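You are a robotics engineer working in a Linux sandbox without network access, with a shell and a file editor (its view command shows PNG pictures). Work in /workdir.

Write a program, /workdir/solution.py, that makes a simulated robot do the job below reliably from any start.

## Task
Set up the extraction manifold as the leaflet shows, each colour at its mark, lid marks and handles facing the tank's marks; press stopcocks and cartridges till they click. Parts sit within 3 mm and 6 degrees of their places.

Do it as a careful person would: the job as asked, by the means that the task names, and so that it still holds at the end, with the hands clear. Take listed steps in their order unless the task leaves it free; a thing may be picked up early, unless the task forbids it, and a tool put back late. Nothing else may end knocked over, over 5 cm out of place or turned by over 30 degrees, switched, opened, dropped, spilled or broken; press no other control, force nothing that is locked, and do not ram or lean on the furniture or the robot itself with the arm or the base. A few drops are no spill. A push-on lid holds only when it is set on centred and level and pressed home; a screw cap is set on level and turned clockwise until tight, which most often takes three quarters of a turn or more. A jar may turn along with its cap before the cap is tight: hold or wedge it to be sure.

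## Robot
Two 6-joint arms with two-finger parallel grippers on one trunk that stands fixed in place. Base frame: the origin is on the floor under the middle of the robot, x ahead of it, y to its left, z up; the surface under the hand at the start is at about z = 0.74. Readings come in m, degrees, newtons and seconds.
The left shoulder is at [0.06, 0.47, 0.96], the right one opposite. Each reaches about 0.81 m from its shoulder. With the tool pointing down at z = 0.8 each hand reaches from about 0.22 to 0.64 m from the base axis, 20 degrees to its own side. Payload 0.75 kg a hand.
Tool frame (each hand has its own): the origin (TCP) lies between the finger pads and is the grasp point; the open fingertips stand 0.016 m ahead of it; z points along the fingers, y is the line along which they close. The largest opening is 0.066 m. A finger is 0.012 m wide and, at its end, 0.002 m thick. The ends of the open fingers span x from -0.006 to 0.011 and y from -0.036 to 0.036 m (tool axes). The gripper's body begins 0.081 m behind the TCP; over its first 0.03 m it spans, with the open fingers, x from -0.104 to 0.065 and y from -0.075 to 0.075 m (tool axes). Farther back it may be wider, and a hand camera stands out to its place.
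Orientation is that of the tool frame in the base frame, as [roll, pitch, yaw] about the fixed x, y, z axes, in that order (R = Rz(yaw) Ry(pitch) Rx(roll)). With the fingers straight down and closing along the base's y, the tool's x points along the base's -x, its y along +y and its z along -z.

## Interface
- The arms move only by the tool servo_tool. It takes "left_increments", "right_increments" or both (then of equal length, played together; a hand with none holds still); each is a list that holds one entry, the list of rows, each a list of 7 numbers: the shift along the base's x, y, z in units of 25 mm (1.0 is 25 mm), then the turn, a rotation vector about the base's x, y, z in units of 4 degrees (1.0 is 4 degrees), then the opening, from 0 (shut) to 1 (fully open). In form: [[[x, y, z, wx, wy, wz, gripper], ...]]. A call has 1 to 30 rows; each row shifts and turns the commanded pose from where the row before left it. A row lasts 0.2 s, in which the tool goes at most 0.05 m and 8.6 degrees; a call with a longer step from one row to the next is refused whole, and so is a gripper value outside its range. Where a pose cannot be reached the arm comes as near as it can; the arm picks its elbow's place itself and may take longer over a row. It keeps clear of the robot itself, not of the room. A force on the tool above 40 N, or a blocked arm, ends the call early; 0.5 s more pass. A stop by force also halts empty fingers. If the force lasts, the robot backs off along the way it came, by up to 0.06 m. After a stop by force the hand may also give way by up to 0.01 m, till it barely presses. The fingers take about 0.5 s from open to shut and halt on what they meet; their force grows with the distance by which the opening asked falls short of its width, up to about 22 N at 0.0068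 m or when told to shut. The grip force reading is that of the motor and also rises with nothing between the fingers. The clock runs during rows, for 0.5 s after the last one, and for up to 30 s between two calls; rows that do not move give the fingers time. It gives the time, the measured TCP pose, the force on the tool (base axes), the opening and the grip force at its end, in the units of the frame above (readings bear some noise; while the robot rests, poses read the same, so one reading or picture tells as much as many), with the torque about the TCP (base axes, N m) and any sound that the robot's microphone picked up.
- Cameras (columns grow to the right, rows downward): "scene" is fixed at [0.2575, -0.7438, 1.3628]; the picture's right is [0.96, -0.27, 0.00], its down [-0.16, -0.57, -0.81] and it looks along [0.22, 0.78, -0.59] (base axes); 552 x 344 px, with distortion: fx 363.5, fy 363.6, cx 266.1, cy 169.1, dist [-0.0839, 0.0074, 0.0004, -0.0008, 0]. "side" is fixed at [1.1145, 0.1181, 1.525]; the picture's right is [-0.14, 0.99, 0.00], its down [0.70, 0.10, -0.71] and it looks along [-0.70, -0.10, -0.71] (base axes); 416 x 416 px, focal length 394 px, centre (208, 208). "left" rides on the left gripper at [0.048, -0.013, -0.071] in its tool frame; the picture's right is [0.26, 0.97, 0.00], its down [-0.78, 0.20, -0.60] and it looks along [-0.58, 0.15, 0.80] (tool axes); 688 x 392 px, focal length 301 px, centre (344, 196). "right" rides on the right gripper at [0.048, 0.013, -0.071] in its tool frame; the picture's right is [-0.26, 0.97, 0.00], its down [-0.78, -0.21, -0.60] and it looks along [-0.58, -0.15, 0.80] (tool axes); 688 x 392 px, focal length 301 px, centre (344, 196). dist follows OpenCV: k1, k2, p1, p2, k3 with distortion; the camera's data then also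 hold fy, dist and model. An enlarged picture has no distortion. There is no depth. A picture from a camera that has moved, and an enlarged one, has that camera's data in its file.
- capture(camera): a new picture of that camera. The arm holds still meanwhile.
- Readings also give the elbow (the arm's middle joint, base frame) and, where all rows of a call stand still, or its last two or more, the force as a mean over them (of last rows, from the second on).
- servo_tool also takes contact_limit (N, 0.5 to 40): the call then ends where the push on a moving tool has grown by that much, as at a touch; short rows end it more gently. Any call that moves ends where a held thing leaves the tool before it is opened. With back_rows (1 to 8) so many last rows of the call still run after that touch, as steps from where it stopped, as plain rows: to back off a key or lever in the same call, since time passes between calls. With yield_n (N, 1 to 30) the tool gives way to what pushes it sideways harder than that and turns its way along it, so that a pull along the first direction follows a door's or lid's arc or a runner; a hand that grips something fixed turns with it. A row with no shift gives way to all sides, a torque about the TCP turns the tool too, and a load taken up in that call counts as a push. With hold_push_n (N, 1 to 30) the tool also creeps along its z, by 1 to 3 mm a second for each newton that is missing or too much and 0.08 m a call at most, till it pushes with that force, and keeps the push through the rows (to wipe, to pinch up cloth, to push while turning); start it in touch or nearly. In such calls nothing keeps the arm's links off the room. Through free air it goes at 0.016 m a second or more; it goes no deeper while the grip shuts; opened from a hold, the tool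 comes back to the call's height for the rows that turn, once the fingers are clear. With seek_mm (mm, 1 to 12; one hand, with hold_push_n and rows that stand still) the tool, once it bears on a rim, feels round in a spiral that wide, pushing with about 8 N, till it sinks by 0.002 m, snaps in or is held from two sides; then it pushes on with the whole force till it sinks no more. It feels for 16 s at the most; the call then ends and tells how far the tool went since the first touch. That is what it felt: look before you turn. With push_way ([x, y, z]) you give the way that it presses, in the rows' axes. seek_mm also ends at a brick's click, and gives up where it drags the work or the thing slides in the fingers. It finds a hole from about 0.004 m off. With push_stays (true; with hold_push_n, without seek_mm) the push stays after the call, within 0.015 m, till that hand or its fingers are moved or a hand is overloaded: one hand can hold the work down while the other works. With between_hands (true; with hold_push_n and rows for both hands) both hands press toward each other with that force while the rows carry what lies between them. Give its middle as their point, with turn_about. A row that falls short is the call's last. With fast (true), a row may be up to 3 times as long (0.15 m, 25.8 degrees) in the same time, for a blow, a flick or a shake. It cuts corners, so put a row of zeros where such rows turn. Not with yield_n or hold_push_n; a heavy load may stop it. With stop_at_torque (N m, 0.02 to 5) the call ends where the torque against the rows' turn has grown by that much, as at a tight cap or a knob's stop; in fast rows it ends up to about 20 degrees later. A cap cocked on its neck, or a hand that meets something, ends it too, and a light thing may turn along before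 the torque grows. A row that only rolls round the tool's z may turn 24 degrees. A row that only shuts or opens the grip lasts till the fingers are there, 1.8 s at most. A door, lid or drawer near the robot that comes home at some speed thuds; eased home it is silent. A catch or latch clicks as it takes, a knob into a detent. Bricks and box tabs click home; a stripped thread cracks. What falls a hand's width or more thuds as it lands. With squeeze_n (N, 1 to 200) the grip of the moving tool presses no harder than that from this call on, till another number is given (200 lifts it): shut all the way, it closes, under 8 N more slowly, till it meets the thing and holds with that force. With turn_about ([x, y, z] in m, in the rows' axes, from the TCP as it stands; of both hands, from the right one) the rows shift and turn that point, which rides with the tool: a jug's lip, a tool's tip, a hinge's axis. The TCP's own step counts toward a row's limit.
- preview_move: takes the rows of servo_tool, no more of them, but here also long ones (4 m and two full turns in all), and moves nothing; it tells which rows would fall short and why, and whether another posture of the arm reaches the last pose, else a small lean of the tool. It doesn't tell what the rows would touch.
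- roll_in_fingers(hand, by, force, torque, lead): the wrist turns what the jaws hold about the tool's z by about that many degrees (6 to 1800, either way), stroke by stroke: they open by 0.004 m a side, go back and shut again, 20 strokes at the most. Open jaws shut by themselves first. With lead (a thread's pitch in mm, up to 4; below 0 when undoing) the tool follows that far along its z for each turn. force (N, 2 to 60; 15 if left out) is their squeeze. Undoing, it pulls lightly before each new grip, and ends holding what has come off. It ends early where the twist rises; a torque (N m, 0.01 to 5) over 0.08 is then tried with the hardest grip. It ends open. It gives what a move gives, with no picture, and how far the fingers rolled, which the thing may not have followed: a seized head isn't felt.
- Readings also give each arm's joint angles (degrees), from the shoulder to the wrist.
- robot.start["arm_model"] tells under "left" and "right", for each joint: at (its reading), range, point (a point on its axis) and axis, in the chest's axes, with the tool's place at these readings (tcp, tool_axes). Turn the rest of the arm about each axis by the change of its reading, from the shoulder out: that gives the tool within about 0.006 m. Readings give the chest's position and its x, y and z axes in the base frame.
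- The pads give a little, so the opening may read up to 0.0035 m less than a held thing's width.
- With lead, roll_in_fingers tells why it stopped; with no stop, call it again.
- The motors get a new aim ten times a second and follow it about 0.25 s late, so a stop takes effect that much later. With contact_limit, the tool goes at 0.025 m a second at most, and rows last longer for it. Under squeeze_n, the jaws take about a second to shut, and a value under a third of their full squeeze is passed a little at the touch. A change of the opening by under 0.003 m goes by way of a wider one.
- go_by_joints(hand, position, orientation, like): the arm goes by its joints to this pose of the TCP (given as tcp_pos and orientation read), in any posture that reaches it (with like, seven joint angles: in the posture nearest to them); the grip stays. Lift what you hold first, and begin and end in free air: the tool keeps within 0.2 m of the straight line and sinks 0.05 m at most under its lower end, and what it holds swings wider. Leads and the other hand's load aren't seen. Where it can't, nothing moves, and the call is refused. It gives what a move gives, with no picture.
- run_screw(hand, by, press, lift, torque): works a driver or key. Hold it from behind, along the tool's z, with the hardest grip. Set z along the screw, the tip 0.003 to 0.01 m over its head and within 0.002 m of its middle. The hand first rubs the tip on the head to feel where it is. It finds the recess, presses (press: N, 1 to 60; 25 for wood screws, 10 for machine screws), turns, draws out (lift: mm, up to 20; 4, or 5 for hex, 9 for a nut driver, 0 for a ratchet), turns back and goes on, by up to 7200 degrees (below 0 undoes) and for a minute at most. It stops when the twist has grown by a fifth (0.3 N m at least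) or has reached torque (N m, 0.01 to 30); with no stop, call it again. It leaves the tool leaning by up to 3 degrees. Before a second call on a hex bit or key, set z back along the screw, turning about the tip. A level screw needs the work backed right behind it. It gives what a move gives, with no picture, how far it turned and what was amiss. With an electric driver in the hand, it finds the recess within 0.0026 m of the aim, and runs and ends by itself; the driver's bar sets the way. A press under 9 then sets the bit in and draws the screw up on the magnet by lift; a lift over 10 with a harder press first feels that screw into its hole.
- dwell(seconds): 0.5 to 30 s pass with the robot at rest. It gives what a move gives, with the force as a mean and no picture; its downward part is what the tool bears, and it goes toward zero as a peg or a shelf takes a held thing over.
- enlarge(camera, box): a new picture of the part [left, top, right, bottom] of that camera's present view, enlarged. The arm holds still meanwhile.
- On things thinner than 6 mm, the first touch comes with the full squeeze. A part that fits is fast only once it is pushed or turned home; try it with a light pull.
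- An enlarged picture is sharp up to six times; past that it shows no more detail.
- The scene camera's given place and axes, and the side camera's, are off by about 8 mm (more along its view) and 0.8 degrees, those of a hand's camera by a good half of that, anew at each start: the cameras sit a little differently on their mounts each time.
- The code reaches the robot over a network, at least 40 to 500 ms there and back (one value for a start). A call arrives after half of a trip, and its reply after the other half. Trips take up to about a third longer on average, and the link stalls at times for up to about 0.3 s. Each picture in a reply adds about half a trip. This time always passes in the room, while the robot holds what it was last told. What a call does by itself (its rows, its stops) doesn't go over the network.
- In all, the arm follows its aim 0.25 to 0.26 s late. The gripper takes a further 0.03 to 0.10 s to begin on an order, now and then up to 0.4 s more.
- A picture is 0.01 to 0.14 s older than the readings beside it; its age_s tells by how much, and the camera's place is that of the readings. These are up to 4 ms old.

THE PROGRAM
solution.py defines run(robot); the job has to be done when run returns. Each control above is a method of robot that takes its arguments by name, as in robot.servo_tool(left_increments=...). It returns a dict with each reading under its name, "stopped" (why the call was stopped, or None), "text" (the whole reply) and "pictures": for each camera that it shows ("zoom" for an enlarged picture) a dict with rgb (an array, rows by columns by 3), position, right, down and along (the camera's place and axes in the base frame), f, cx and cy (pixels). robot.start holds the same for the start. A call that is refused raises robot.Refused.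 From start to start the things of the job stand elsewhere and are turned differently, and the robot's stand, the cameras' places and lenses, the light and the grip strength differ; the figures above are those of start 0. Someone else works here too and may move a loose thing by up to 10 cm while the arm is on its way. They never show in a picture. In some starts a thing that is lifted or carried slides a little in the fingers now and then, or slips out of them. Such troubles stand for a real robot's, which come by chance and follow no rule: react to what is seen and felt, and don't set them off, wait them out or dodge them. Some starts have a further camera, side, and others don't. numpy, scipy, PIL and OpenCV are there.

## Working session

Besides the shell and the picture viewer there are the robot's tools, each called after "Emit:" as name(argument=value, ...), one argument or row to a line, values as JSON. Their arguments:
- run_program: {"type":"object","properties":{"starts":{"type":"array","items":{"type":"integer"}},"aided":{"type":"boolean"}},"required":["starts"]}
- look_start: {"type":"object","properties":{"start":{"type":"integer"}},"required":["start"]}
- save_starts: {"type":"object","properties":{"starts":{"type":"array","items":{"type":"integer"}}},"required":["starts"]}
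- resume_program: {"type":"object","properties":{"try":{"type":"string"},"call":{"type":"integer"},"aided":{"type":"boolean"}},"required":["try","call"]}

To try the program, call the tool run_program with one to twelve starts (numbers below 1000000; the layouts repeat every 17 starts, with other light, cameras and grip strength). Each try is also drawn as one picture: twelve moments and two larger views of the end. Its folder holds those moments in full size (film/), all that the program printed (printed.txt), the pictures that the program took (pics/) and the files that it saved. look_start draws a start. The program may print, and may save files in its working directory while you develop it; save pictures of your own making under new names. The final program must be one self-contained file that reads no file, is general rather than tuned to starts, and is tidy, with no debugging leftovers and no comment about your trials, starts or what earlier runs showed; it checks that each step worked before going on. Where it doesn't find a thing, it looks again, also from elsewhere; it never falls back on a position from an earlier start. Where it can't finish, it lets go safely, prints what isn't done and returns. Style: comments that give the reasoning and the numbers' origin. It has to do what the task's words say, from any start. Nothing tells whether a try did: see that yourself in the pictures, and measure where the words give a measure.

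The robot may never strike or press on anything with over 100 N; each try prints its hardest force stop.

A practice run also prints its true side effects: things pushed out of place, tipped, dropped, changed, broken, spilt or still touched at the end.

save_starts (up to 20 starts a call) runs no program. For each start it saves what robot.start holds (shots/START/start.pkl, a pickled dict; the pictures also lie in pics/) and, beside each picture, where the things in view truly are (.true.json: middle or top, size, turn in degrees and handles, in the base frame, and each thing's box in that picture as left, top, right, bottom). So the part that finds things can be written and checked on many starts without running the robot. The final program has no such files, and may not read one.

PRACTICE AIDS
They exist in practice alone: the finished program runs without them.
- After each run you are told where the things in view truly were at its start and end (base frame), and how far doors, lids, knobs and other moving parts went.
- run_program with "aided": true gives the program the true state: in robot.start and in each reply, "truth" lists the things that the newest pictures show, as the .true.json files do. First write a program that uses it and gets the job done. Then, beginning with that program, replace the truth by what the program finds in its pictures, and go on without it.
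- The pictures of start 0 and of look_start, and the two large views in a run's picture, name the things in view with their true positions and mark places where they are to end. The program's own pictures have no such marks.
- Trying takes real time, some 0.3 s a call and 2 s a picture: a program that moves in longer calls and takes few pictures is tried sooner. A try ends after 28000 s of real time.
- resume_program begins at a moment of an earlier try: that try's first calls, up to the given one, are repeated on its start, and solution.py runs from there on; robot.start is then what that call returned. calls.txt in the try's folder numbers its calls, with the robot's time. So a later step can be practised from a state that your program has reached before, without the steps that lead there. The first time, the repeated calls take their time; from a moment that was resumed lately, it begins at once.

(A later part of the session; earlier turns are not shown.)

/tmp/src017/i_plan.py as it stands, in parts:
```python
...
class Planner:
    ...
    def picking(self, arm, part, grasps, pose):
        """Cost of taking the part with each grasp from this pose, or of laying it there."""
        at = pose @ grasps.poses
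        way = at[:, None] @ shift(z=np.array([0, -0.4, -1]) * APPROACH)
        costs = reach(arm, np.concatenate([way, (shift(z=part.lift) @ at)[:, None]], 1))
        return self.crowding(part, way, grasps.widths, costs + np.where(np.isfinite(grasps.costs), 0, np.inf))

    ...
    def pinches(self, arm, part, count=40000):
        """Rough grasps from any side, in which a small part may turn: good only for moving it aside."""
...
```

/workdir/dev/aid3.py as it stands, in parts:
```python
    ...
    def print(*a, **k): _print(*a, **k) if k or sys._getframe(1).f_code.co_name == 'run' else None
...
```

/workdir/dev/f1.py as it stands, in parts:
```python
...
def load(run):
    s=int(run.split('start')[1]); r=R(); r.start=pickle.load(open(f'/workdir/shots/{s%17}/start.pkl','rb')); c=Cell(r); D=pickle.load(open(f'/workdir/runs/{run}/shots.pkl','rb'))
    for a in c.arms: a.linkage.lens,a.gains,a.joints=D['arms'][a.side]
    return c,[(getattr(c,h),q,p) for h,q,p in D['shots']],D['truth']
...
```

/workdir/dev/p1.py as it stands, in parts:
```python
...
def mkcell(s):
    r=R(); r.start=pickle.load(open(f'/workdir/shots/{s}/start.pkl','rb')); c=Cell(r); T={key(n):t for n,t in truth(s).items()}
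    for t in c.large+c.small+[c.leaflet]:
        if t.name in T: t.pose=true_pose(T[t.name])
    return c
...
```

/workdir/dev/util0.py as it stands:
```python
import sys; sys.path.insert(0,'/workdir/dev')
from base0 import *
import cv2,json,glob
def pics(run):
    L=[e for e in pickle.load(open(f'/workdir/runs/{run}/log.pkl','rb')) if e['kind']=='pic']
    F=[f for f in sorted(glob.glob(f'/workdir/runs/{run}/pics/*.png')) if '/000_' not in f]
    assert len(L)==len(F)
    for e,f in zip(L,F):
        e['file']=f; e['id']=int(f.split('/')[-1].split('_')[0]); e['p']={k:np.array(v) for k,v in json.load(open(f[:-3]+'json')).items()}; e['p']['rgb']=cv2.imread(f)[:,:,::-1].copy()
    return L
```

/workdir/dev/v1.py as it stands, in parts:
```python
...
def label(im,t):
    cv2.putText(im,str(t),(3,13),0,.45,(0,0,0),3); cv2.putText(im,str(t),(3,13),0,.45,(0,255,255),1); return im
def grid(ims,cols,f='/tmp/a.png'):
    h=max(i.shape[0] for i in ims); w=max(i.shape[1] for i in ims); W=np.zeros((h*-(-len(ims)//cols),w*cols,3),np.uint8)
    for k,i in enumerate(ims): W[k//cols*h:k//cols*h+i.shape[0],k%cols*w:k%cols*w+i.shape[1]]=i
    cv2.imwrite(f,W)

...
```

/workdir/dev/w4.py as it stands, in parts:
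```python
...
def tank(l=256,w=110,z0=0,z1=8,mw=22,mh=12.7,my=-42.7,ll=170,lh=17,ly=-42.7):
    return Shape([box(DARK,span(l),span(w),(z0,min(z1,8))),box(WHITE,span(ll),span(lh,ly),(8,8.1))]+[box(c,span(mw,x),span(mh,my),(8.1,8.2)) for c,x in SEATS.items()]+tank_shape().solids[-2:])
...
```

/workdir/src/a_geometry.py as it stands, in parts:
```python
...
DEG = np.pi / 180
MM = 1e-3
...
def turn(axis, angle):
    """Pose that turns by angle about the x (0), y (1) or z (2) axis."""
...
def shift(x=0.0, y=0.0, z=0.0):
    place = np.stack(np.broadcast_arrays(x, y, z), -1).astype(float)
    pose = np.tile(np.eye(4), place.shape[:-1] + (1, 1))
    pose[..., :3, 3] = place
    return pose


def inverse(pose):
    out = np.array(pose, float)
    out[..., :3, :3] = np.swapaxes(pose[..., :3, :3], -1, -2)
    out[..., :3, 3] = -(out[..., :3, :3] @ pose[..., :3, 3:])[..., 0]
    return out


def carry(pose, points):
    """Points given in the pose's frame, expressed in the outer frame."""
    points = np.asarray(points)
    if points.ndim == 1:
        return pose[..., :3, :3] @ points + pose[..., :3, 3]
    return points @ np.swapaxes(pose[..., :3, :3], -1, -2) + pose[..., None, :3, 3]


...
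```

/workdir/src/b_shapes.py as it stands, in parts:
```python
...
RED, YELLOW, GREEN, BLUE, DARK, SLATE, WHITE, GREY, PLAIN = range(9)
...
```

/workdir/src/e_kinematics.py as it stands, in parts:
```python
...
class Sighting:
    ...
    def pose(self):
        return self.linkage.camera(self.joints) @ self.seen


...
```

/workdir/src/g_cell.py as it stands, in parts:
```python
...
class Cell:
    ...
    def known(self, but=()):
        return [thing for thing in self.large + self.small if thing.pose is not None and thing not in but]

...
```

View /workdir/start0/pics/000_scene.png

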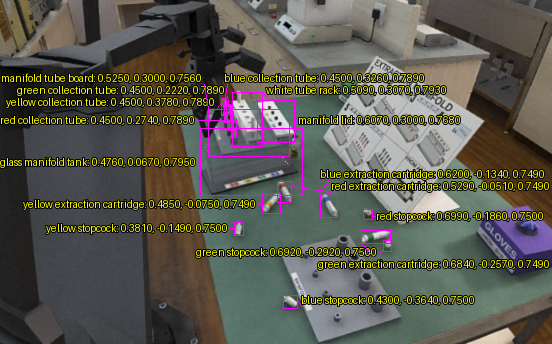

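```bash
cd /workdir; cat dev/x4.py; cat runs/021_start0/printed.txt | head -50; cat pr.py
```

```text
def run(robot):
    robot = Spy(robot); cell = Cell(robot); arm = cell.right; rng = np.random.default_rng(START); out = []
    cell.left.glide(shift(0, .1, .1) @ cell.left.hand); cell.park(cell.left); arm.glide(shift(z=.08) @ arm.hand)
    H = shift(.48, .05, .98) @ turn(2, 50 * DEG) @ turn(1, (180 - 40) * DEG)
    q0 = arm.joints_for(H); arm.follow(arm.joint_line(arm.joints, q0)); arm.settle(H)
    R = turn(2, q0[0])[:3, :3]; A = arm.aim; H = arm.hand
    def at(*v): return shift(*R @ np.array(v) * MM) @ A
    def do(name, aims, **k):
        arm.send(aims, **k)
        note(name, 'aim', (arm.aim[:3, 3] - A[:3, 3]) @ R / MM, 'tip', (arm.hand[:3, 3] - H[:3, 3]) @ R / MM, 'q', np.round((arm.joints - q0) / DEG * 100).astype(int))
    if START == 0:
        for k in range(24):
            o = rng.uniform(-2, 2, 3) * (k > 9)
            do('c', [at(*o + [0, 8, 22])] * 3 + [at(*o + [0, 0, 22 * s]) for s in (1, .8, .6, .4, .25, .1, 0, 0)])
    if START == 1:
        for k in range(8): do('r.2', [arm.aim @ turn(2, .2 * DEG)])
        A = arm.aim
        for k in range(10): do('t', [at(0, k * .7, 0)])
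        for k in range(12): do('r', [at(k * .7, 6.3, 0)])
        for k in range(14): do('z', [at(7.7, 6.3, -k * 1.5)])
import sys,glob,re
for d in sorted(glob.glob(f'/workdir/runs/{sys.argv[1]}_start*'),key=lambda d:int(d.split('start')[1])):
    if len(sys.argv)>2 and d.split('start')[1] not in sys.argv[2:]: continue
    cur=None
    for l in open(d+'/log.txt'):
        w=l.split()
        if len(w)<3: continue
        if w[2]=='INSTALL': cur=[d.split('start')[1],w[3][0]+w[-1][0]+'@'+w[1][1:]] if w[-1] in('stopcock','cartridge') else None
        if not cur: continue
        if w[2]=='TEXT': cur+=['S']*l.count('snap')+['P']*l.count('pop')
        if w[2]=='bear': cur.append('b'+w[3])
        if w[2]=='grip' and 'S' in cur: cur.append('o' if float(w[4]) else 'g')
        if w[2]=='clicked' and not cur[-1].startswith('b') and cur[-1] not in 'SPo':
            v=[float(x) for x in re.search(r'\[(.*?)\]',l).group(1).split()]; cur.append(f'({(v[0]**2+v[1]**2)**.5:.1f},z{v[2]:.0f})')
        if w[2]=='TROUBLE': cur.append('!')
        if w[2]=='RESULT': print(' '.join(cur)[:230], l[l.find('truly')+6:].split('cpu')[0].strip()); cur=None
```

```bash
cd /workdir; python3 pr.py 017 | cut -c1-330 | head -60
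```

```text
5 rs@826 (2.3,z5) (0.3,z5) (1.5,z5) (1.0,z6) (0.7,z5) (0.4,z5) (0.9,z5) (0.7,z6) (1.0,z5) (0.4,z6) (0.4,z6) (1.7,z6) ! b2 S b2.5 o [-0.1 0.3 0.1] tilt 0 yaw -1
5 ys@933 ! b2 S b2.5 P o S g b2 b2.5 o [-0.7 0.1 0.1] tilt 0 yaw -1
5 gs@1020 ! (1.3,z4) b2 b4 S b2.5 o [-0.4 0. 0.1] tilt 0 yaw 0
5 bs@1078 b2 S b2.5 o [0. -1.1 0.1] tilt 0 yaw 2
7 rs@485 (4.5,z6) (1.2,z4) b2 b4 S b2.5 o [-0.2 0.8 0.1] tilt 0 yaw -4
7 ys@535 ! b2 S b2.5 o [-0.2 -0.3 0.1] tilt 0 yaw 0
7 gs@605 ! (1.2,z4) (2.1,z4) b2 b4 S b2.5 o [-0.2 -0.4 0.1] tilt 0 yaw 2
7 bs@698 b2 S b2.5 o [-0.1 -0.5 0.1] tilt 0 yaw -1
7 rc@760 ! (1.3,z4) P b2 b4 S b7 S b2.5 o [1. 1.1 -0.9] tilt 1 yaw 35
7 yc@833 (1.0,z4) (0.4,z4) (0.7,z4) (0.0,z4) P S P S ! o g o g (0.7,z4) P S P S ! o g b2 b4 b7 S b2.5 o [0. 1. -0.9] tilt 1 yaw -174
7 gc@1017 (2.9,z5) P S P S P S ! o g (1.3,z5) (1.3,z5) (1.1,z5) (1.4,z5) P S P b2 b4 S b7 S b2.5 o [0. 0.3 -0.9] tilt 1 yaw 173
8 rs@689 ! ! (2.4,z5) b2 S b2.5 o [-0.3 -0.2 0.1] tilt 0 yaw -1
8 ys@822 ! S b2 b2.5 o [-0.8 -0.7 0.1] tilt 0 yaw 1
8 gs@963 ! (1.6,z7) (1.4,z6) b2 S b2.5 o [0.3 0.1 0.1] tilt 0 yaw 0
8 bs@1023 b2 S b2.5 o [0.4 0.1 0.1] tilt 0 yaw -1
8 rc@1068 (0.4,z3) (0.3,z3) b2 b4 b7 S b2.5 o [0.9 -1.3 -0.9] tilt 1 yaw 66
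9 rs@327 S b2 b2.5 o [0.3 -0.1 0.1] tilt 0 yaw 0
9 ys@392 (1.4,z5) (0.5,z3) b2 S b2.5 o [-0.5 -0.2 0.1] tilt 0 yaw 2
9 gs@441 ! ! S b2 b2.5 o [-0.2 0.6 0.1] tilt 0 yaw 3
9 bs@602 b2 S b2.5 o [-0. 0.4 0.1] tilt 0 yaw 0
9 rc@654 P S P S b2 b4 P b7 S b11 S b2.5 P S o [-0.4 0.4 -0.9] tilt 1 yaw -115
9 yc@716 (1.1,z4) (0.3,z5) P S P b2 b4 b7 b11 S b16 ! o g b2 b4 S b2.5 P o S g b2 P b4 b7 S b2.5 o [-0.1 0.1 -0.9] tilt 1 yaw 9
9 gc@814 P S P S P S P S ! o g P ! o g (1.3,z3) (0.5,z3) b2 b4 b7 b11 b16 ! o g o g b2 b4 b7 b11 b16 ! o g b2 b4 b7 b11 b16 ! o g b2 b4 b7 b11 b16 ! o g o ! o o [325. 58.3 -172.9] tilt 88 yaw -86
11 rs@586 (1.7,z5) b2 S b2.5 P S o [0.4 0.9 0.1] tilt 0 yaw 0
11 ys@636 ! ! (0.6,z3) (2.5,z4) b2 b4 S b2.5 o [-0.5 -0.2 0.1] tilt 0 yaw -3
11 gs@780 b2 S b2.5 o [-0.2 0.6 0.1] tilt 0 yaw 2
11 bs@834 b2 b4 S b2.5 o [-0. 0.4 0.1] tilt 0 yaw -1
11 rc@884 (2.1,z4) (1.6,z4) (0.8,z4) P b2 b4 b7 b11 S S b2.5 o [-0.3 0.3 -0.9] tilt 1 yaw -104
11 yc@948 (1.6,z4) (0.2,z4) (0.6,z4) (1.8,z4) b2 b4 b7 S b2.5 o [-1.1 0.2 -0.9] tilt 2 yaw 102
11 gc@1010 (0.6,z5) (0.7,z5) (0.8,z6) (1.0,z5) (0.5,z6) (0.7,z7) ! P b2 b4 b7 b11 b16 S ! o g b2 b4 b7 b11 b16 ! o g o g b2 b4 P b7 b11 b16 ! o g b2 b4 b7 b11 b16 ! o g (1.0,z3) b2 b4 b7 b11 b16 ! o g o ! o o [-148.5 -122.2 -172.9] tilt 88 yaw -163
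```

```bash
cd /workdir; tail -qn1 runs/017_start*/printed.txt; cd dev; cat v1.py p1.py p4.py; cat ../lg.sh
```

```text
seated 4 clicks 0 782 328 2690 171 316
seated 12 clicks 5 1241 394 4823 510 316
seated 4 clicks 0 946 398 2916 160 316
seated 4 clicks 0 438 189 1401 145 315
seated 4 clicks 0 869 392 2505 166 317
seated 10 clicks 4 1131 362 3508 149 316
seated 4 clicks 0 787 303 2560 130 317
seated 13 clicks 7 1138 347 3250 154 316
seated 11 clicks 5 1106 442 2986 266 316
seated 12 clicks 5 1111 303 3709 210 318
import sys; sys.path.insert(0,'/workdir/dev')
import util0, base0, json, glob, pickle, time, os
for f in sorted(glob.glob('/workdir/src/*.py')): exec(compile(open(f).read(),f,'exec'))
np.set_printoptions(precision=2,suppress=True,linewidth=170)
U=np.array([MM]*3+[DEG]*3)
def campose(p):
    T=np.eye(4); u,_,V=np.linalg.svd(np.c_[p['right'],p['down'],p['along']]); T[:3,:3]=u@V; T[:3,3]=p['position']; return T
CN={v:k for k,v in COLOURS.items()}
def shape_of(n):
    w=n.split()
    if 'tank' in n: return tank_shape()
    if 'leaflet' in n: return leaflet_shape()
    if 'rack' in n: return rack_shape()
    if 'lid' in n: return lid_shape()
    if 'tube board' in n: return tube_board_shape()
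    if 'board' in n: return cartridge_board_shape()
    return dict(tube=tube_shape,stopcock=stopcock_shape,cartridge=cartridge_shape)[w[-1]](CN[w[0]])
_S={}
def true_pose(t):
    n=t['name']
    if n not in _S: _S[n]=shape_of(n)
    return shift(*t['centre'])@turn(2,t['yaw']*DEG)@turn(0,t.get('tilt',0)*DEG)@shift(*-_S[n].middle)
def truth(s): return pickle.load(open('/workdir/dev/truth.pkl','rb'))[s%17]
def draw(view,items,sc=1.0,col=(255,0,255)):
    im=cv2.resize(np.clip(view.image,0,255).astype(np.uint8)[:,:,::-1].copy(),None,fx=sc,fy=sc,interpolation=cv2.INTER_AREA if sc<1 else cv2.INTER_CUBIC)
    for shape,pose in items:
        for u in Outline(view,shape,pose).pixels: cv2.circle(im,tuple((((u+.5)*sc-.5)*8).astype(int)),9,col,-1,cv2.LINE_AA,3)
    return im
def label(im,t):
    cv2.putText(im,str(t),(3,13),0,.45,(0,0,0),3); cv2.putText(im,str(t),(3,13),0,.45,(0,255,255),1); return im
def grid(ims,cols,f='/tmp/a.png'):
    h=max(i.shape[0] for i in ims); w=max(i.shape[1] for i in ims); W=np.zeros((h*-(-len(ims)//cols),w*cols,3),np.uint8)
    for k,i in enumerate(ims): W[k//cols*h:k//cols*h+i.shape[0],k%cols*w:k%cols*w+i.shape[1]]=i
    cv2.imwrite(f,W)

def plot(series,w=520,h=150,title=''):
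    im=np.full((h,w,3),255,np.uint8); X=np.concatenate([np.asarray(s[0],float) for s in series]); Y=np.concatenate([np.asarray(s[1],float) for s in series])
    x0,x1,y0,y1=np.nanmin(X),np.nanmax(X),np.nanmin(Y),np.nanmax(Y); f=lambda x,y:(int(35+(x-x0)/(x1-x0+1e-9)*(w-40)),int(h-8-(y-y0)/(y1-y0+1e-9)*(h-16)))
    if y0<0<y1: cv2.line(im,f(x0,0),f(x1,0),(190,190,190),1)
    for s,c in zip(series,[(200,0,0),(0,0,220),(0,150,0),(0,0,0),(200,0,200)]*5):
        P=[f(x,y) for x,y in zip(s[0],s[1]) if np.isfinite(x+y)]
        if len(s)<3: cv2.polylines(im,[np.array(P)],False,c,1,cv2.LINE_AA)
        for p in P: cv2.circle(im,p,2,c,-1)
    for t,p in ((f'{y1:.1f}',(0,12)),(f'{y0:.1f}',(0,h-4)),(f'{title} x {x0:.1f}..{x1:.1f}',(w//3,12))): cv2.putText(im,t,p,0,.4,(0,0,0),1)
    im[-1]=0; return im

def loadv(f):
    d=pickle.load(open(f,'rb')); v=View(dict(rgb=cv2.imdecode(d['rgb'],1),f=d['f'],cx=d['c'][0],cy=d['c'][1]),d['pose'],d['gains']); return d,v
def wire(im,v,S,P,col=(255,0,255),sc=1):
    for s in S:
        L=Shape([s]).lines(carry(inverse(P),v.pose[:3,3]))[0]
        for u in v.project(carry(P,L))[0]: cv2.circle(im,tuple(np.clip(u*sc*8,-1e5,1e5).astype(int).tolist()),9,col,-1,cv2.LINE_AA,3)
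    return im
def strengths(v,S,P,half=130,z=1):
    o=Outline(v,S,P); off,st=o.nearest_edges(4); im=draw(v,[],z)
    for u,n,a,s in zip(o.pixels,o.normals,off,st):
        cv2.circle(im,tuple((((u+.5)*z-.5)*8).astype(int).tolist()),10,(0,255,255) if s>.5 and abs(a)<1.8 else (0,0,255) if s<=.5 else (255,0,255),-1,cv2.LINE_AA,3)
    c=(v.project(carry(P,S.middle))[0]*z if not len(o.pixels) else o.pixels.mean(0)*z).astype(int); im=cv2.copyMakeBorder(im,half,half,half,half,0); c=np.clip(c,0,v.size*z-1)
    return im[c[1]:c[1]+2*half,c[0]:c[0]+2*half].copy()

def moves(run):
    f=open(f'/workdir/runs/{run}/moves.pkl','rb'); out=[]
    while True:
        try: out.append(pickle.load(f))
        except Exception: return out
from v1 import *
class R: pass
def key(n):
    w=n.split(); return ' '.join(w[-2:]) if 'board' in n else (w[0]+' '+w[-1] if w[0] in CN else w[-1])
def gs(g):
    G=g.poses[0]; return f"({G[0,3]*1e3:.0f},z{G[2,3]*1e3:.0f} l{angle_between(G[:3,2],-UP)/DEG:.0f}{'^' if G[2,0]>.01 else ''})"
def mkcell(s):
    r=R(); r.start=pickle.load(open(f'/workdir/shots/{s}/start.pkl','rb')); c=Cell(r); T={key(n):t for n,t in truth(s).items()}
    for t in c.large+c.small+[c.leaflet]:
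        if t.name in T: t.pose=true_pose(T[t.name])
    return c
if __name__=='__main__':
  for s in map(int,sys.argv[1:]):
    t0=time.time(); c=mkcell(s); P=Planner(c); out=[]
    if s==5: c.tank.pose=shift(.649,.065,.74)@turn(2,-90*DEG)
    for p in [c.rack]+c.tubes+[c.lid]+c.stopcocks+c.cartridges:
        pl=P.plan(p); out.append(f"{p.name.split()[-1][:2]}:{pl.cost:.1f}"+(pl.arm.side[0].upper()+gs(pl.grasp)+(gs(pl.next_grasp) if pl.next_grasp else '') if pl.arm else ''))
        p.pose=p.base.pose@p.seat
    print(s,f'{time.time()-t0:.0f}s',' '.join(out),flush=True)
from p1 import *
for s in map(int,sys.argv[1:]):
    c=mkcell(s); P=Planner(c); out=[]; t0=time.time()
    for t in c.known(): t.lost=False
    for p in [c.rack]+c.tubes+[c.lid]+c.stopcocks+c.cartridges:
        pl=P.plan(p); out.append(f"{pl.cost:4.1f}"+('' if pl.site is None or pl.next_grasp else f'S({pl.grasp.costs[0]:.1f} w{pl.grasp.widths[0]*1e3:.0f})')); p.pose=p.base.pose@p.seat
    print(f'{s:2d}',' '.join(out),round(time.time()-t0),flush=True)
#!/bin/bash
# lg.sh run from to [v]  : log lines between call numbers
awk -v a=$2 -v b=$3 -v v=${4:-0} '{c=substr($2,2)+0; if(c>=a&&c<=b&&(v||$3!~/^v[0-9]/)) {$1=""; print}}' /workdir/runs/$1/log.txt | sed 's/ yaw [-0-9./]*//; s/ zmax [-0-9.]*//' | cut -c2-150
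```

```bash
cd /workdir; python3 - <<'E'
import pickle,glob
for s in (7,8,9,11):
    fs=sorted(glob.glob(f'runs/017_start{s}/state_*.pkl'),key=lambda f:int(f.split('_')[-1][:-4]))
    for f in fs[-5:]+[sorted(glob.glob(f'runs/017_start{s}/v*.pkl'))[-1]]:
        t=pickle.load(open(f,'rb'))['truth']
        print(s,f.split('/')[-1],[(round(t[c+' stopcock']['yaw']-t['lid']['yaw']),t[c+' stopcock'].get('tilt'),round(t[c+' stopcock']['centre'][2]*1e3)) for c in ('red','yellow','green','blue')])
E
grep -h " c aim\| z aim" runs/021_start0/log.txt | cut -c1-120 | tail -16
```

```text
7 state_698.pkl [(-4, 0, 877), (0, 0, 877), (2, 0, 877), (134, 124, 750)]
7 state_760.pkl [(-4, 0, 877), (0, 0, 877), (2, 0, 877), (-1, 0, 877)]
7 state_833.pkl [(-7, 0, 877), (0, 0, 877), (2, 0, 877), (-1, 0, 877)]
7 state_1017.pkl [(-7, 0, 877), (-2, 0, 877), (2, 0, 877), (-1, 0, 877)]
7 state_1138.pkl [(-6, 0, 877), (-1, 0, 877), (5, 0, 877), (0, 0, 877)]
7 v247.pkl [(-6, 0, 877), (-1, 0, 877), (5, 0, 877), (0, 0, 877)]
8 state_822.pkl [(-1, 0, 877), (164, 41, 757), (-5, 124, 750), (166, 124, 750)]
8 state_963.pkl [(-1, 0, 877), (1, 0, 877), (-5, 124, 750), (166, 124, 750)]
8 state_1023.pkl [(-1, 0, 877), (0, 0, 877), (0, 0, 877), (165, 124, 750)]
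8 state_1068.pkl [(-1, 0, 877), (0, 0, 877), (0, 0, 877), (-1, 0, 877)]
8 state_1106.pkl [(-1, 0, 877), (1, 0, 877), (0, 0, 877), (0, 0, 877)]
8 v242.pkl [(-1, 0, 877), (1, 0, 877), (0, 0, 877), (0, 0, 877)]
9 state_602.pkl [(0, 0, 877), (2, 0, 877), (3, 0, 877), (223, 124, 750)]
9 state_654.pkl [(0, 0, 877), (2, 0, 877), (3, 0, 877), (0, 0, 877)]
9 state_716.pkl [(-1, 0, 877), (1, 0, 877), (3, 0, 877), (0, 0, 877)]
9 state_814.pkl [(0, 0, 877), (4, 0, 877), (3, 0, 877), (1, 0, 877)]
9 state_1111.pkl [(0, 0, 877), (4, 0, 877), (-31, 124, 870), (1, 0, 877)]
9 v214.pkl [(0, 0, 877), (4, 0, 877), (-31, 124, 870), (1, 0, 877)]
11 state_834.pkl [(0, 0, 877), (-3, 0, 877), (2, 0, 877), (175, 124, 750)]
11 state_884.pkl [(0, 0, 877), (-3, 0, 877), (2, 0, 877), (-1, 0, 877)]
11 state_948.pkl [(-13, 0, 877), (-3, 0, 877), (1, 0, 877), (-1, 0, 877)]
11 state_1010.pkl [(-13, 0, 877), (-3, 0, 877), (2, 0, 877), (-1, 0, 877)]
11 state_1241.pkl [(-13, 0, 877), (-3, 0, 877), (-43, 90, 867), (-1, 0, 877)]
11 v271.pkl [(-13, 0, 877), (-3, 0, 877), (-43, 90, 867), (-1, 0, 877)]
50s c18 c aim [0. 0. 0.] tip [1.1 3.6 4.5] q [34 -13 -40 1 -7 32]
52s c19 c aim [0. 0. 0.] tip [1. 3.7 4.4] q [34 -14 -35 0 -10 33]
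56s c20 c aim [0.8 -0.4 -1.5] tip [1.6 3.3 4.5] q [31 -14 -29 2 -37 29]
58s c21 c aim [0.9 0.1 -0.8] tip [2. 3.5 6.4] q [29 -5 -80 18 5 16]
62s c22 c aim [-0.1 1.6 1.7] tip [0.9 5. 5.1] q [49 -9 -63 -12 23 52]
64s c23 c aim [-0.6 0.3 -0.7] tip [0.5 3.8 1.5] q [36 -11 4 -1 -33 35]
67s c24 c aim [0.4 -0.6 -0.4] tip [0.8 2.6 4. ] q [23 -19 -19 10 -22 18]
70s c25 c aim [1.6 -1.1 0.5] tip [2.2 3.1 9.6] q [24 -15 -115 22 30 9]
73s c26 c aim [-1.7 1.3 1.1] tip [-1.1 4.7 -0.5] q [45 -20 42 -7 -21 47]
76s c27 c aim [-1. 1.5 -1.8] tip [-0.4 4.9 -0.4] q [47 -25 61 -12 -66 52]
79s c28 c aim [-0.7 -1.4 -0.2] tip [0.2 2.3 2.7] q [19 -21 -1 14 -18 13]
82s c29 c aim [1.2 -1.1 -1.8] tip [1.7 3.3 6.7] q [26 -21 -53 19 -16 13]
85s c30 c aim [-0.4 -1.2 -1.6] tip [0.3 2.5 2.1] q [21 -25 21 11 -47 16]
88s c31 c aim [0.3 -0.8 0.7] tip [1.1 3.1 6.9] q [25 -22 -65 22 17 10]
91s c32 c aim [-1.2 1.8 -0.5] tip [-0.4 5.4 1.4] q [53 -28 31 -16 -33 59]
94s c33 c aim [-1.6 0.5 1.7] tip [-1.2 4.4 0.4] q [42 -33 51 -6 -28 44]
```

```bash
cd /workdir; for s in 5 7 8 9 11; do awk -v s=$s '/INSTALL/{p=($5=="stopcock"); if(p) printf "\n%s %s: ",s,$4} p&&/MEASURE True/{match($0,/ang \[[^]]*\]/); a=substr($0,RSTART+5,RLENGTH-6); n=split(a,b," "); match($0,/tilt [0-9]* yaw [-0-9]*/); split(substr($0,RSTART,RLENGTH),c," "); printf "%s/%s(t%.0f/%s) ", b[3], c[4], sqrt(b[1]^2+b[2]^2), c[2]}' runs/017_start$s/log.txt; done | cut -c1-200; echo; cat dev/w2.py
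```

```text
5 red: -3.3/-6(t3/3) -1.3/-3(t1/1) -0.6/-2(t0/2) -0.1/-1(t0/2) -0.3/-2(t0/2) 0.2/-2(t2/2) -0.6/-2(t1/1) -1.3/-1(t1/0) 
5 yellow: 0.4/0(t1/1) -23.8/-26(t1/2) -1.4/-2(t2/2) 0.1/0(t1/2) -1.5/-1(t2/0) 
5 green: -1.6/-4(t2/2) -2./-2(t1/2) 0.1/0(t1/0) 
5 blue: 1.1/0(t1/1) -0.4/-1(t1/1) 1.7/2(t0/0) 
7 red: -0.4/-2(t2/1) -0.4/-1(t1/1) -3.3/-4(t2/0) 
7 yellow: -1.1/-1(t1/1) 0.5/0(t1/0) 0.4/0(t0/0) 
7 green: -0./0(t1/1) 1.3/0(t1/1) 2.1/2(t1/0) 
7 blue: -0.4/0(t1/2) 0.6/0(t1/0) -0.7/-1(t1/1) -0.5/-1(t1/0) 
8 red: 1.2/0(t2/1) 0.9/-1(t1/2) -0.2/-1(t1/0) 
8 yellow: -0./0(t2/3) 0.3/0(t1/1) 0.1/1(t1/0) 
8 green: 3.3/4(t2/3) 0.7/1(t2/0) -1.5/0(t2/0) 
8 blue: -0.2/0(t4/4) 0.5/0(t1/0) 0.8/-1(t4/0) 
9 red: -3.1/-3(t4/3) -0.4/0(t1/1) -0.3/0(t1/0) 
9 yellow: -2.8/-1(t4/2) -0.1/2(t2/3) 2./2(t1/0) 
9 green: -0.3/-1(t0/2) -4.4/-1(t4/2) 3.2/3(t2/0) 
9 blue: -0.6/-1(t2/2) -0.1/0(t1/0) -0.2/0(t1/0) 
11 red: -2.9/-2(t4/3) -0.1/1(t1/1) -0.2/0(t1/0) 
11 yellow: 0.8/-1(t2/1) 0.1/-2(t1/1) -2.3/-3(t1/0) 
11 green: -0.4/-1(t4/3) -1.9/0(t3/3) 3./2(t1/0) 
11 blue: 0./-1(t1/1) -1./-1(t1/0) -1.9/-1(t0/0) 

# replay of two-camera measurements against the truth
from p1 import *
import re
def events(run):
    out=[]
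    for d in sorted(glob.glob(f'/workdir/runs/{run}_start*')):
        vs=[]; part=None; n=0
        for l in open(d+'/log.txt'):
            w=l.split()
            if len(w)<3: continue
            if w[2]=='INSTALL': part=' '.join(w[3:]); n=0
            if re.fullmatch(r'v\d+',w[2]): vs.append(int(w[2][1:]))
            if w[2]=='grip' and len(w)>5: held=float(w[4])==0
            if w[2]=='vantage': held=True; first=True
            if w[2]=='MEASURE' and 'truly' in l:
                n+=1; g=[np.array(x.split(),float) for x in re.findall(r'\[(.*?)\]',l)]
                out.append(dict(d=d,v=max(vs[-2:]),part=part,held=held,first=first,old=g[0],truly=g[-1],n=n,call=w[1])); first=False
    return out
CELL=mkcell(0)
def setup(e):
    c=CELL; T={t.name:t for t in c.large+c.small}; part=T[e['part']]
    D=[loadv(f"{e['d']}/v{e['v']-k:03d}.pkl") for k in (1,0)]
    things=D[0][0]['fits'][0]['things']
    for t in T.values(): t.pose=things.get(t.name); t.lost=t.pose is None; t.seated=False
    for t in [c.rack,c.lid]+c.small:
        t.seated=bool(t is not part and not t.lost and not t.base.lost and np.linalg.norm((t.base.pose@t.seat-t.pose)[:3,3])<.009)
    views={}
    for k,(d,v) in enumerate(D):
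        a=getattr(c,d['side']); a.load=None; a.gap,H=d['hands'][0]; v.pose=d['fits'][0]['pose']
        a.linkage.base=H@inverse(links(a.joints)[3]@a.linkage.tips); a.linkage.lens=inverse(H)@v.pose
        if k==0 and e['held']: a.load=part; a.in_hand=inverse(H)@part.pose
        v.arm=a; v.joints=a.joints; v.hands=[(Hand.at(a.gap).screen,H),(Hand.at(d['hands'][1][0]).body,d['hands'][1][1])]; views[a]=v
    c.view=lambda a,*x,**k:views[a]
    F=Fitter.__new__(Fitter); F.cell=c; F.arm,F.watcher=views; F.part=part
    S=part.seats[:len(part.seats)//len(part.drops)]; F.seat=S[np.argmin([apart(part.base.pose@s,part.pose)[1] for s in S])]; F.drop=0
    return F,list(views.values())
def replay(e):
    F,V=setup(e); p=F.part
    try: ok=F.measure(15*MM if e['first'] else 6*MM if e['held'] else 8*MM)
    except Trouble: ok=None
    est=(carry(inverse(p.base.pose@p.seat),p.middle)-p.shape.middle)/MM
    return ok,est-e['truly'],F,V
def show(E,sc=.55):
    ims=[]
    for e in E:
        ok,err,F,V=replay(e); c=F.cell
        for v in V:
            im=draw(v,[],sc)
            for t,col in zip([F.part,F.part.base]+[s for s in c.stopcocks if s.seated and F.part.plugs and s.colour==F.part.colour],[(255,0,255),(255,255,0),(0,128,255)]):
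                for u in Outline(c.screen(v,t),t.shape,t.pose).pixels: cv2.circle(im,tuple((((u+.5)*sc-.5)*8).astype(int)),8,col,-1,cv2.LINE_AA,3)
            ims.append(label(im,f"{e['d'].split('start')[1]} v{e['v']} {ok} {err.round(1)}"))
    grid(ims,4 if sc<.6 else 2)
if __name__=='__main__':
    E=[e for e in events(sys.argv[1]) if e['n']<7]
    if ':' in sys.argv[-1]: show([e for e in events(sys.argv[1]) if f"{e['d'].split('start')[1]}:{e['v']}" in sys.argv[2:]],1 if len(sys.argv)<6 else .55); sys.exit()
    for kind in sys.argv[2:] or ('rack','tube','lid','stopcock','cartridge'):
      for held in (True,False):
        R=[(e,)+replay(e)[:2] for e in E if kind in e['part'] and e['held']==held and not e['first']]
        if not R: continue
        X=np.array([r[2] for r in R]); L=np.hypot(X[:,0],X[:,1])
        print(kind,held,len(R),'unseen',sum(not r[1] for r in R),'mean',X.mean(0),'rms',np.sqrt((X**2).mean(0)),'worst',[f"{R[k][0]['d'].split('start')[1]}:{R[k][0]['v']} {L[k]:.1f}" for k in np.argsort(-L)[:4]],flush=True)
```

```bash
cd /workdir; grep -h " aim " runs/021_start1/log.txt | cut -d' ' -f3- | cut -c1-90; cat dev/x3.py | head -30
```

```text
r.2 aim [0. 0. 0.] tip [-0. 0. 0.2] q [-12 3 -21 47 17 -26]
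r.2 aim [0. 0. 0.] tip [0.5 -0.6 0.6] q [-7 8 -33 3 15 31]
r.2 aim [0. 0. 0.] tip [0.5 -0.6 0.6] q [-7 8 -33 3 15 31]
r.2 aim [0. 0. 0.] tip [0.5 -0.6 0.6] q [-7 8 -33 3 15 31]
r.2 aim [0. 0. 0.] tip [0.3 -0.6 0.5] q [-6 4 -24 -1 10 72]
r.2 aim [0. 0. 0.] tip [0.3 -0.6 0.6] q [-6 4 -26 -1 12 72]
r.2 aim [0. 0. 0.] tip [0.3 -0.5 0.6] q [-6 2 -22 1 9 117]
r.2 aim [0. 0. 0.] tip [0.3 -0.5 0.6] q [-6 2 -22 1 9 117]
t aim [0. 0. 0.] tip [0.3 -0.5 0.5] q [-6 2 -20 1 7 117]
t aim [-0. 0.7 0. ] tip [0.2 -0.4 0.5] q [-5 0 -17 0 6 119]
t aim [0. 1.4 0. ] tip [-0.1 -0.3 0.4] q [-7 -1 -18 12 17 124]
t aim [-0. 2.1 0. ] tip [-0.1 -0.3 0.4] q [-7 -1 -18 12 17 124]
t aim [0. 2.8 0. ] tip [-0.1 -0.5 0.5] q [-6 -1 -19 3 19 139]
t aim [-0. 3.5 0. ] tip [-0.2 -0.4 0.6] q [-5 -3 -18 2 19 140]
t aim [0. 4.2 0. ] tip [-0.3 0.2 0.8] q [2 -7 -14 -4 20 149]
t aim [-0. 4.9 0. ] tip [-0.2 0.9 0.8] q [9 -5 -18 -11 22 159]
t aim [0. 5.6 0. ] tip [-0.2 2. 0.8] q [24 -3 -21 -37 24 189]
t aim [-0. 6.3 0. ] tip [-0.3 2.1 0.8] q [25 -5 -18 -38 23 190]
r aim [-0. 6.3 0. ] tip [-0.2 2.1 0.9] q [26 -3 -24 -38 26 191]
r aim [0.7 6.3 0. ] tip [-0.2 2.3 1. ] q [27 -2 -26 -39 29 192]
r aim [1.4 6.3 0. ] tip [-0.5 2.4 0.7] q [28 -4 -21 -40 36 194]
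r aim [2.1 6.3 0. ] tip [0.3 2.3 3.7] q [29 0 -78 -40 68 193]
r aim [2.8 6.3 0. ] tip [0.4 2.4 3.9] q [29 -5 -69 -42 54 194]
r aim [3.5 6.3 0. ] tip [1.2 2.5 5.4] q [31 16 -135 -42 99 194]
r aim [4.2 6.3 0. ] tip [1.8 2.6 5.7] q [32 25 -153 -43 97 196]
r aim [4.9 6.3 0. ] tip [2.5 2.7 4.8] q [32 46 -173 -44 97 197]
r aim [5.6 6.3 0. ] tip [2.6 2.8 4.9] q [29 48 -178 -28 99 184]
r aim [6.3 6.3 0. ] tip [4.2 2.9 4.7] q [35 104 -277 -44 154 197]
r aim [7. 6.3 0. ] tip [4.4 2.9 4.9] q [31 100 -270 -29 139 185]
r aim [7.7 6.3 0. ] tip [4.9 3.1 4.9] q [33 115 -296 -30 151 186]
z aim [7.7 6.3 0. ] tip [5. 3.1 5. ] q [33 117 -302 -30 155 187]
z aim [7.7 6.3 -1.5] tip [5.4 3.2 3.9] q [34 138 -322 -30 164 188]
z aim [7.7 6.3 -3. ] tip [6.4 3.2 4.4] q [34 142 -324 -33 132 189]
z aim [7.7 6.3 -4.5] tip [7.3 3.4 4.8] q [36 152 -341 -36 119 193]
z aim [7.7 6.3 -6. ] tip [7.7 3.5 3.9] q [34 145 -303 -24 67 183]
z aim [7.7 6.3 -7.5] tip [7.6 3.6 2.1] q [35 151 -285 -24 52 184]
z aim [7.7 6.3 -9. ] tip [7.6 3.7 0. ] q [39 153 -248 -37 14 204]
z aim [7.7 6.3 -10.5] tip [8. 3.8 -0.1] q [39 156 -247 -38 0 205]
z aim [7.7 6.3 -12. ] tip [7.6 3.9 -3.4] q [38 156 -189 -29 -49 191]
z aim [7.7 6.3 -13.5] tip [7.4 3.8 -5. ] q [37 152 -150 -29 -83 192]
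z aim [7.7 6.3 -15. ] tip [7.3 3.9 -6.2] q [38 159 -143 -29 -86 193]
z aim [7.7 6.3 -16.5] tip [7.5 4. -7.3] q [39 159 -119 -31 -121 195]
z aim [7.7 6.3 -18. ] tip [8. 3.9 -8. ] q [38 165 -111 -32 -144 195]
z aim [7.7 6.3 -19.5] tip [7.5 4.1 -11.4] q [40 172 -69 -33 -175 199]
import pickle,numpy as np,glob,sys
np.set_printoptions(precision=2,suppress=True,linewidth=180)
for f in sorted(glob.glob(f'../runs/{sys.argv[1]}_start*/x.pkl')):
    q0,out=pickle.load(open(f,'rb')); print(f,np.degrees(q0))
    for n in dict.fromkeys(x[0] for x in out):
        e=np.array([x[1] for x in out if x[0]==n]); p=np.array([x[2] for x in out if x[0]==n])
        print(n,*(['mean',e.mean(0)] if 'pulse' not in n else []),'sd',e.std(0),'cart sd',p.std(0))
```

```bash
cd /workdir; ./lg.sh 017_start5 652 770 | grep -v "settle" | cut -c1-125 | head -32; echo; ./lg.sh 017_start11 260 400 | grep -v "settle" | cut -c1-125 | head -36
```

```text
c652 MEASURE True off [-0.1 1.5 0.5] ang [0.5 -0.2 0.1] truly [-0.5 -0.8 0. ] tilt 0
c652 RESULT blue tube True truly [-0.5 -0.8 0. ] tilt 0 cpu 3
c652 INSTALL lid
c652 PLAN lid 1.2L(-20,z37 l30)
c663 grip left 0.0 10.7 [0.6 0.2 0. ]
c665 PLAN lid -0.9L(-19,z37 l31)
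c667 vantage 50
c670 MEASURE True off [2.2 -5.8 44.9] ang [0.4 -0.6 -0.7] truly [4.9 4.6 45.4] tilt 1
c674 MEASURE True off [0.2 0.3 22.4] ang [1.5 1.2 -1.5] truly [-1. 2.9 23.4] tilt 3
c683 MEASURE True off [1.1 0.1 19. ] ang [1.9 0.9 -1.7] truly [-1. 2.9 19.4] tilt 3
c683 clicked False off [1.1 0.1 19. ] ang [1.9 0.9 -1.7]
c692 MEASURE True off [-1.3 -0.9 18.4] ang [1.4 2.3 -0.5] truly [0.3 1. 18.4] tilt 3
c692 clicked False off [-1.3 -0.9 18.4] ang [1.4 2.3 -0.5]
c697 MEASURE True off [-0.4 -0.5 19.7] ang [0.9 1.6 -0.4] truly [-0.9 1.9 20.4] tilt 3
c697 clicked False off [-0.4 -0.5 19.7] ang [0.9 1.6 -0.4]
c702 MEASURE True off [0.1 0.7 22.1] ang [0.9 1.2 -0.2] truly [-2. 2.8 23.4] tilt 2
c711 MEASURE True off [-0.2 0.2 19. ] ang [1.3 1.3 -0.6] truly [-0.9 1.9 19.4] tilt 3
c711 clicked False off [-0.2 0.2 19. ] ang [1.3 1.3 -0.6]
c719 MEASURE True off [-1.8 0.3 16.7] ang [2. 3.5 -0.2] truly [-0.9 1.9 17.4] tilt 5
c719 clicked False off [-1.8 0.3 16.7] ang [2. 3.5 -0.2]
c725 MEASURE True off [1.9 -3. 22.5] ang [-0.2 0.6 -1.4] truly [0.9 4.1 23.4] tilt 1
c725 clicked False off [1.9 -3. 22.5] ang [-0.2 0.6 -1.4]
c730 MEASURE True off [1.3 0. 23.2] ang [-0.1 0.4 -0.2] truly [-2.1 3.8 24.4] tilt 1
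c735 MEASURE True off [0.9 -0.8 21.4] ang [-0.2 0.1 -0.1] truly [-1. 2.9 22.4] tilt 1
c735 clicked False off [0.9 -0.8 21.4] ang [-0.2 0.1 -0.1]
c744 MEASURE True off [0.6 -0.1 20.9] ang [-0. 0.2 -0.1] truly [-1. 2.9 21.4] tilt 1
c744 clicked False off [0.6 -0.1 20.9] ang [-0. 0.2 -0.1]
c747 MEASURE True off [-0.9 -0.4 15.6] ang [0.9 0.2 -0.1] truly [-0.7 0.9 16.4] tilt 2
c747 clicked False off [-0.9 -0.4 15.6] ang [0.9 0.2 -0.1]
c751 MEASURE True off [-0.2 -1.1 22.6] ang [-0. 0.9 -0.1] truly [0.1 2. 23.4] tilt 2
c760 MEASURE True off [-0.7 -1.1 18.9] ang [0.3 0.6 0.1] truly [0.1 2. 19.4] tilt 1
c760 clicked False off [-0.7 -1.1 18.9] ang [0.3 0.6 0.1]

c260 MEASURE True off [0.5 -1.5 0.5] ang [-0.3 -0.6 -0.5] truly [0.2 -1.3 0. ] tilt 0
c260 RESULT blue tube True truly [0.2 -1.3 0. ] tilt 0 cpu 4
c260 INSTALL lid
c260 PLAN lid 1.1L(3,z27 l40^)
c271 grip left 0.0 59.4 [0.3 -0.1 0.3]
c273 PLAN lid -0.1L(2,z25 l41^)
c275 vantage 50
c278 MEASURE True off [-0.9 -5.2 47.9] ang [-0.5 0.2 -0.3] truly [2.3 -1.5 46.4] tilt 1
c282 MEASURE True off [0.2 0.1 26.3] ang [0.3 -0.3 -0.4] truly [-2.6 -0. 24.4] tilt 2
c289 MEASURE True off [0.4 0.6 17.9] ang [3.1 0.2 -0.1] truly [-2.6 -0. 15.4] tilt 4
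c289 clicked False off [0.4 0.6 17.9] ang [3.1 0.2 -0.1]
c298 MEASURE True off [0.7 0.5 18.3] ang [3.5 -0.2 -0.3] truly [-2.6 -0. 15.4] tilt 5
c298 clicked False off [0.7 0.5 18.3] ang [3.5 -0.2 -0.3]
c307 MEASURE True off [-0.8 -3. 20.1] ang [0.1 -0.4 -0.2] truly [0.3 -1.3 17.4] tilt 2
c307 clicked False off [-0.8 -3. 20.1] ang [0.1 -0.4 -0.2]
c315 MEASURE True off [-0.2 -3.7 25.8] ang [-3.1 -0.6 -0.3] truly [-0.7 -1.2 23.4] tilt 2
c324 MEASURE True off [-0.8 -4.3 17.2] ang [-2.4 -0.8 -0.4] truly [-0.7 -1.2 14.4] tilt 2
c324 clicked False off [-0.8 -4.3 17.2] ang [-2.4 -0.8 -0.4]
c333 MEASURE True off [0.8 -4.6 16.6] ang [-5.5 -1.5 -0.3] truly [-0.5 0.8 13.4] tilt 5
c333 clicked False off [0.8 -4.6 16.6] ang [-5.5 -1.5 -0.3]
c342 MEASURE True off [0.6 -5.7 17.6] ang [-7.3 -1.7 -0.4] truly [-0.5 0.8 14.4] tilt 6
c342 clicked False off [0.6 -5.7 17.6] ang [-7.3 -1.7 -0.4]
c346 MEASURE True off [0.5 -6.8 25.1] ang [-10.2 -1.9 0.1] truly [-2.5 1. 21.4] tilt 9
c346 TROUBLE the left arm does not reach
c347 grip right 65.9 65.9 [0.6 -2.4 0.4]
c348 grip left 0.0 59.4 [-0.1 -0.6 0.2]
c350 PLAN lid infL(0,z25 l21^) cpu 3
c350 TROUBLE there is no way to take the lid to its place
c351 grip right 65.9 65.9 [0. -0.1 -0.2]
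c352 grip left 0.0 59.4 [-0.4 -1.1 0.5]
c353 PLAN lid infL(0,z25 l21^) cpu 4
c353 TROUBLE there is no way to take the lid to its place
c354 grip right 65.9 65.9 [0.1 0. -0.2]
c355 grip left 0.0 59.4 [-0.5 -0.9 0.5]
c357 grip right 65.9 65.9 [-0.2 0. -0.2]
c358 grip left 0.0 59.4 [-0.2 -1.1 0.4]
```

```bash
cd /workdir/dev; cat > q1.py <<'E'
from p1 import *
def topview(c,extra=(),sc=520,title=''):
    im=np.full((int(.75*sc),int(1.2*sc),3),255,np.uint8); f=lambda p:np.c_[(.6-p[:,1])*sc,(.9-p[:,0])*sc].astype(np.int32)
    col={RED:(0,0,255),YELLOW:(0,200,220),GREEN:(0,160,0),BLUE:(255,0,0),DARK:(60,60,60)}
    for t in c.known():
        for s in t.shape.solids+t.shape.bodies: cv2.polylines(im,[cv2.convexHull(f(carry(t.pose,s.corners)))],True,col.get(s.paint,(150,150,150)),1,cv2.LINE_AA)
    for p in extra: cv2.polylines(im,[cv2.convexHull(f(p))],True,(255,0,255),1,cv2.LINE_AA)
    return label(im,title)
if __name__=='__main__':
    ims=[]
    for s in map(int,sys.argv[1:]):
        c=mkcell(s); ims.append(topview(c,title=s))
        for p in c.stopcocks+c.cartridges:
            L=inverse(c.tank.pose)@p.pose
            if np.abs(L[1,3])<.09 and np.abs(L[0,3])<.2: print(s,p.name,carry(L,p.shape.middle)/MM,L[:3,2],p.middle)
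    grid(ims,2)
E
rm -f /tmp/a.png; OPENBLAS_NUM_THREADS=1 python3 q1.py 2 3 14 15
```

```text
3 green cartridge [215.5  36.   16. ] [0.89 0.45 0.  ] [ 0.61 -0.25  0.76]
```

View /tmp/a.png

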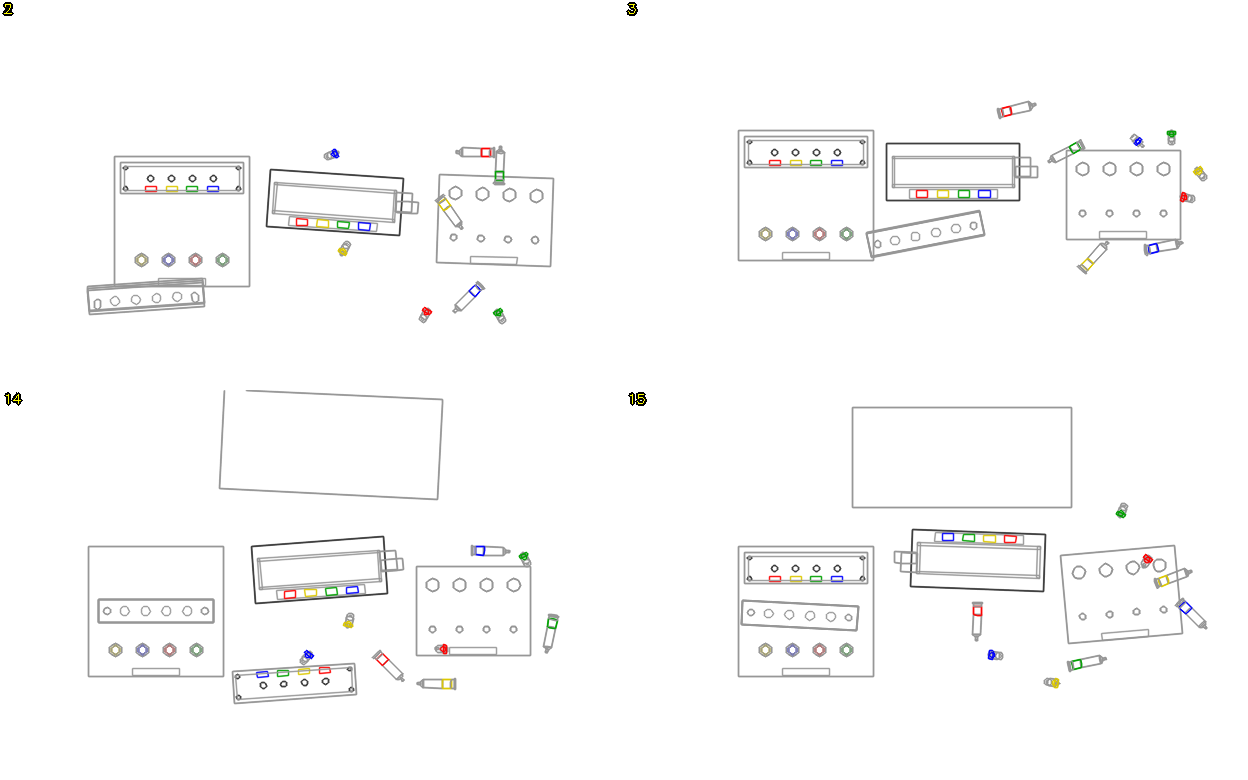

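```bash
cd /workdir/dev; cat > q2.py <<'E'
from p1 import *
for s,name in ((2,'blue stopcock'),(3,'red cartridge')):
    c=mkcell(s); P=Planner(c); p=[t for t in c.small if t.name==name][0]
    d=[pickle.load(open(f,'rb')) for f in sorted(glob.glob(f'/workdir/runs/014_start{s}/v*.pkl'))[-1:]][0]
    if 'leaflet' in d['things']: c.leaflet.pose=d['things']['leaflet']; print('leaflet',c.leaflet.pose[:3,3])
    for t in c.known(): t.lost=False
    T=c.tank.pose; pin={a:P.pinches(a,p) for a in c.arms}
    for dx,dy,a in [(0,0,0),(-20,0,0),(-30,0,0),(-40,0,0),(-25,25,0),(-25,-25,0),(0,38,0),(0,0,-15),(-20,0,-15),(-20,0,15),(-30,15,-20),(-30,-15,20),(-300,0,0)]:
        c.tank.pose=shift(dx*MM,dy*MM)@T@turn(2,a*DEG)
        print(s,dx,dy,a,[(round(float(P.picking(arm,p,p.grasps,p.pose).min()),1),round(float((pin[arm].costs+P.picking(arm,p,pin[arm],p.pose)).min()),1)) for arm in c.arms])
E
OPENBLAS_NUM_THREADS=1 python3 q2.py
```

```text
leaflet [ 0.8  -0.09  0.74]Traceback (most recent call last):
  File "/workdir/dev/q2.py", line 10, in <module>
    print(s,dx,dy,a,[(round(float(P.picking(arm,p,p.grasps,p.pose).min()),1),round(float((pin[arm].costs+P.picking(arm,p,pin[arm],p.pose)).min()),1)) for arm in c.arms])
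                                                                                         ~~~~~~~~~~~~~~~~~~~~~~~~~~~~~~~~~~~~~~~~~~~~~~~~~~~~~^^
    return umr_minimum(a, axis, None, out, keepdims, initial, where)
ValueError: zero-size array to reduction operation minimum which has no identity
```

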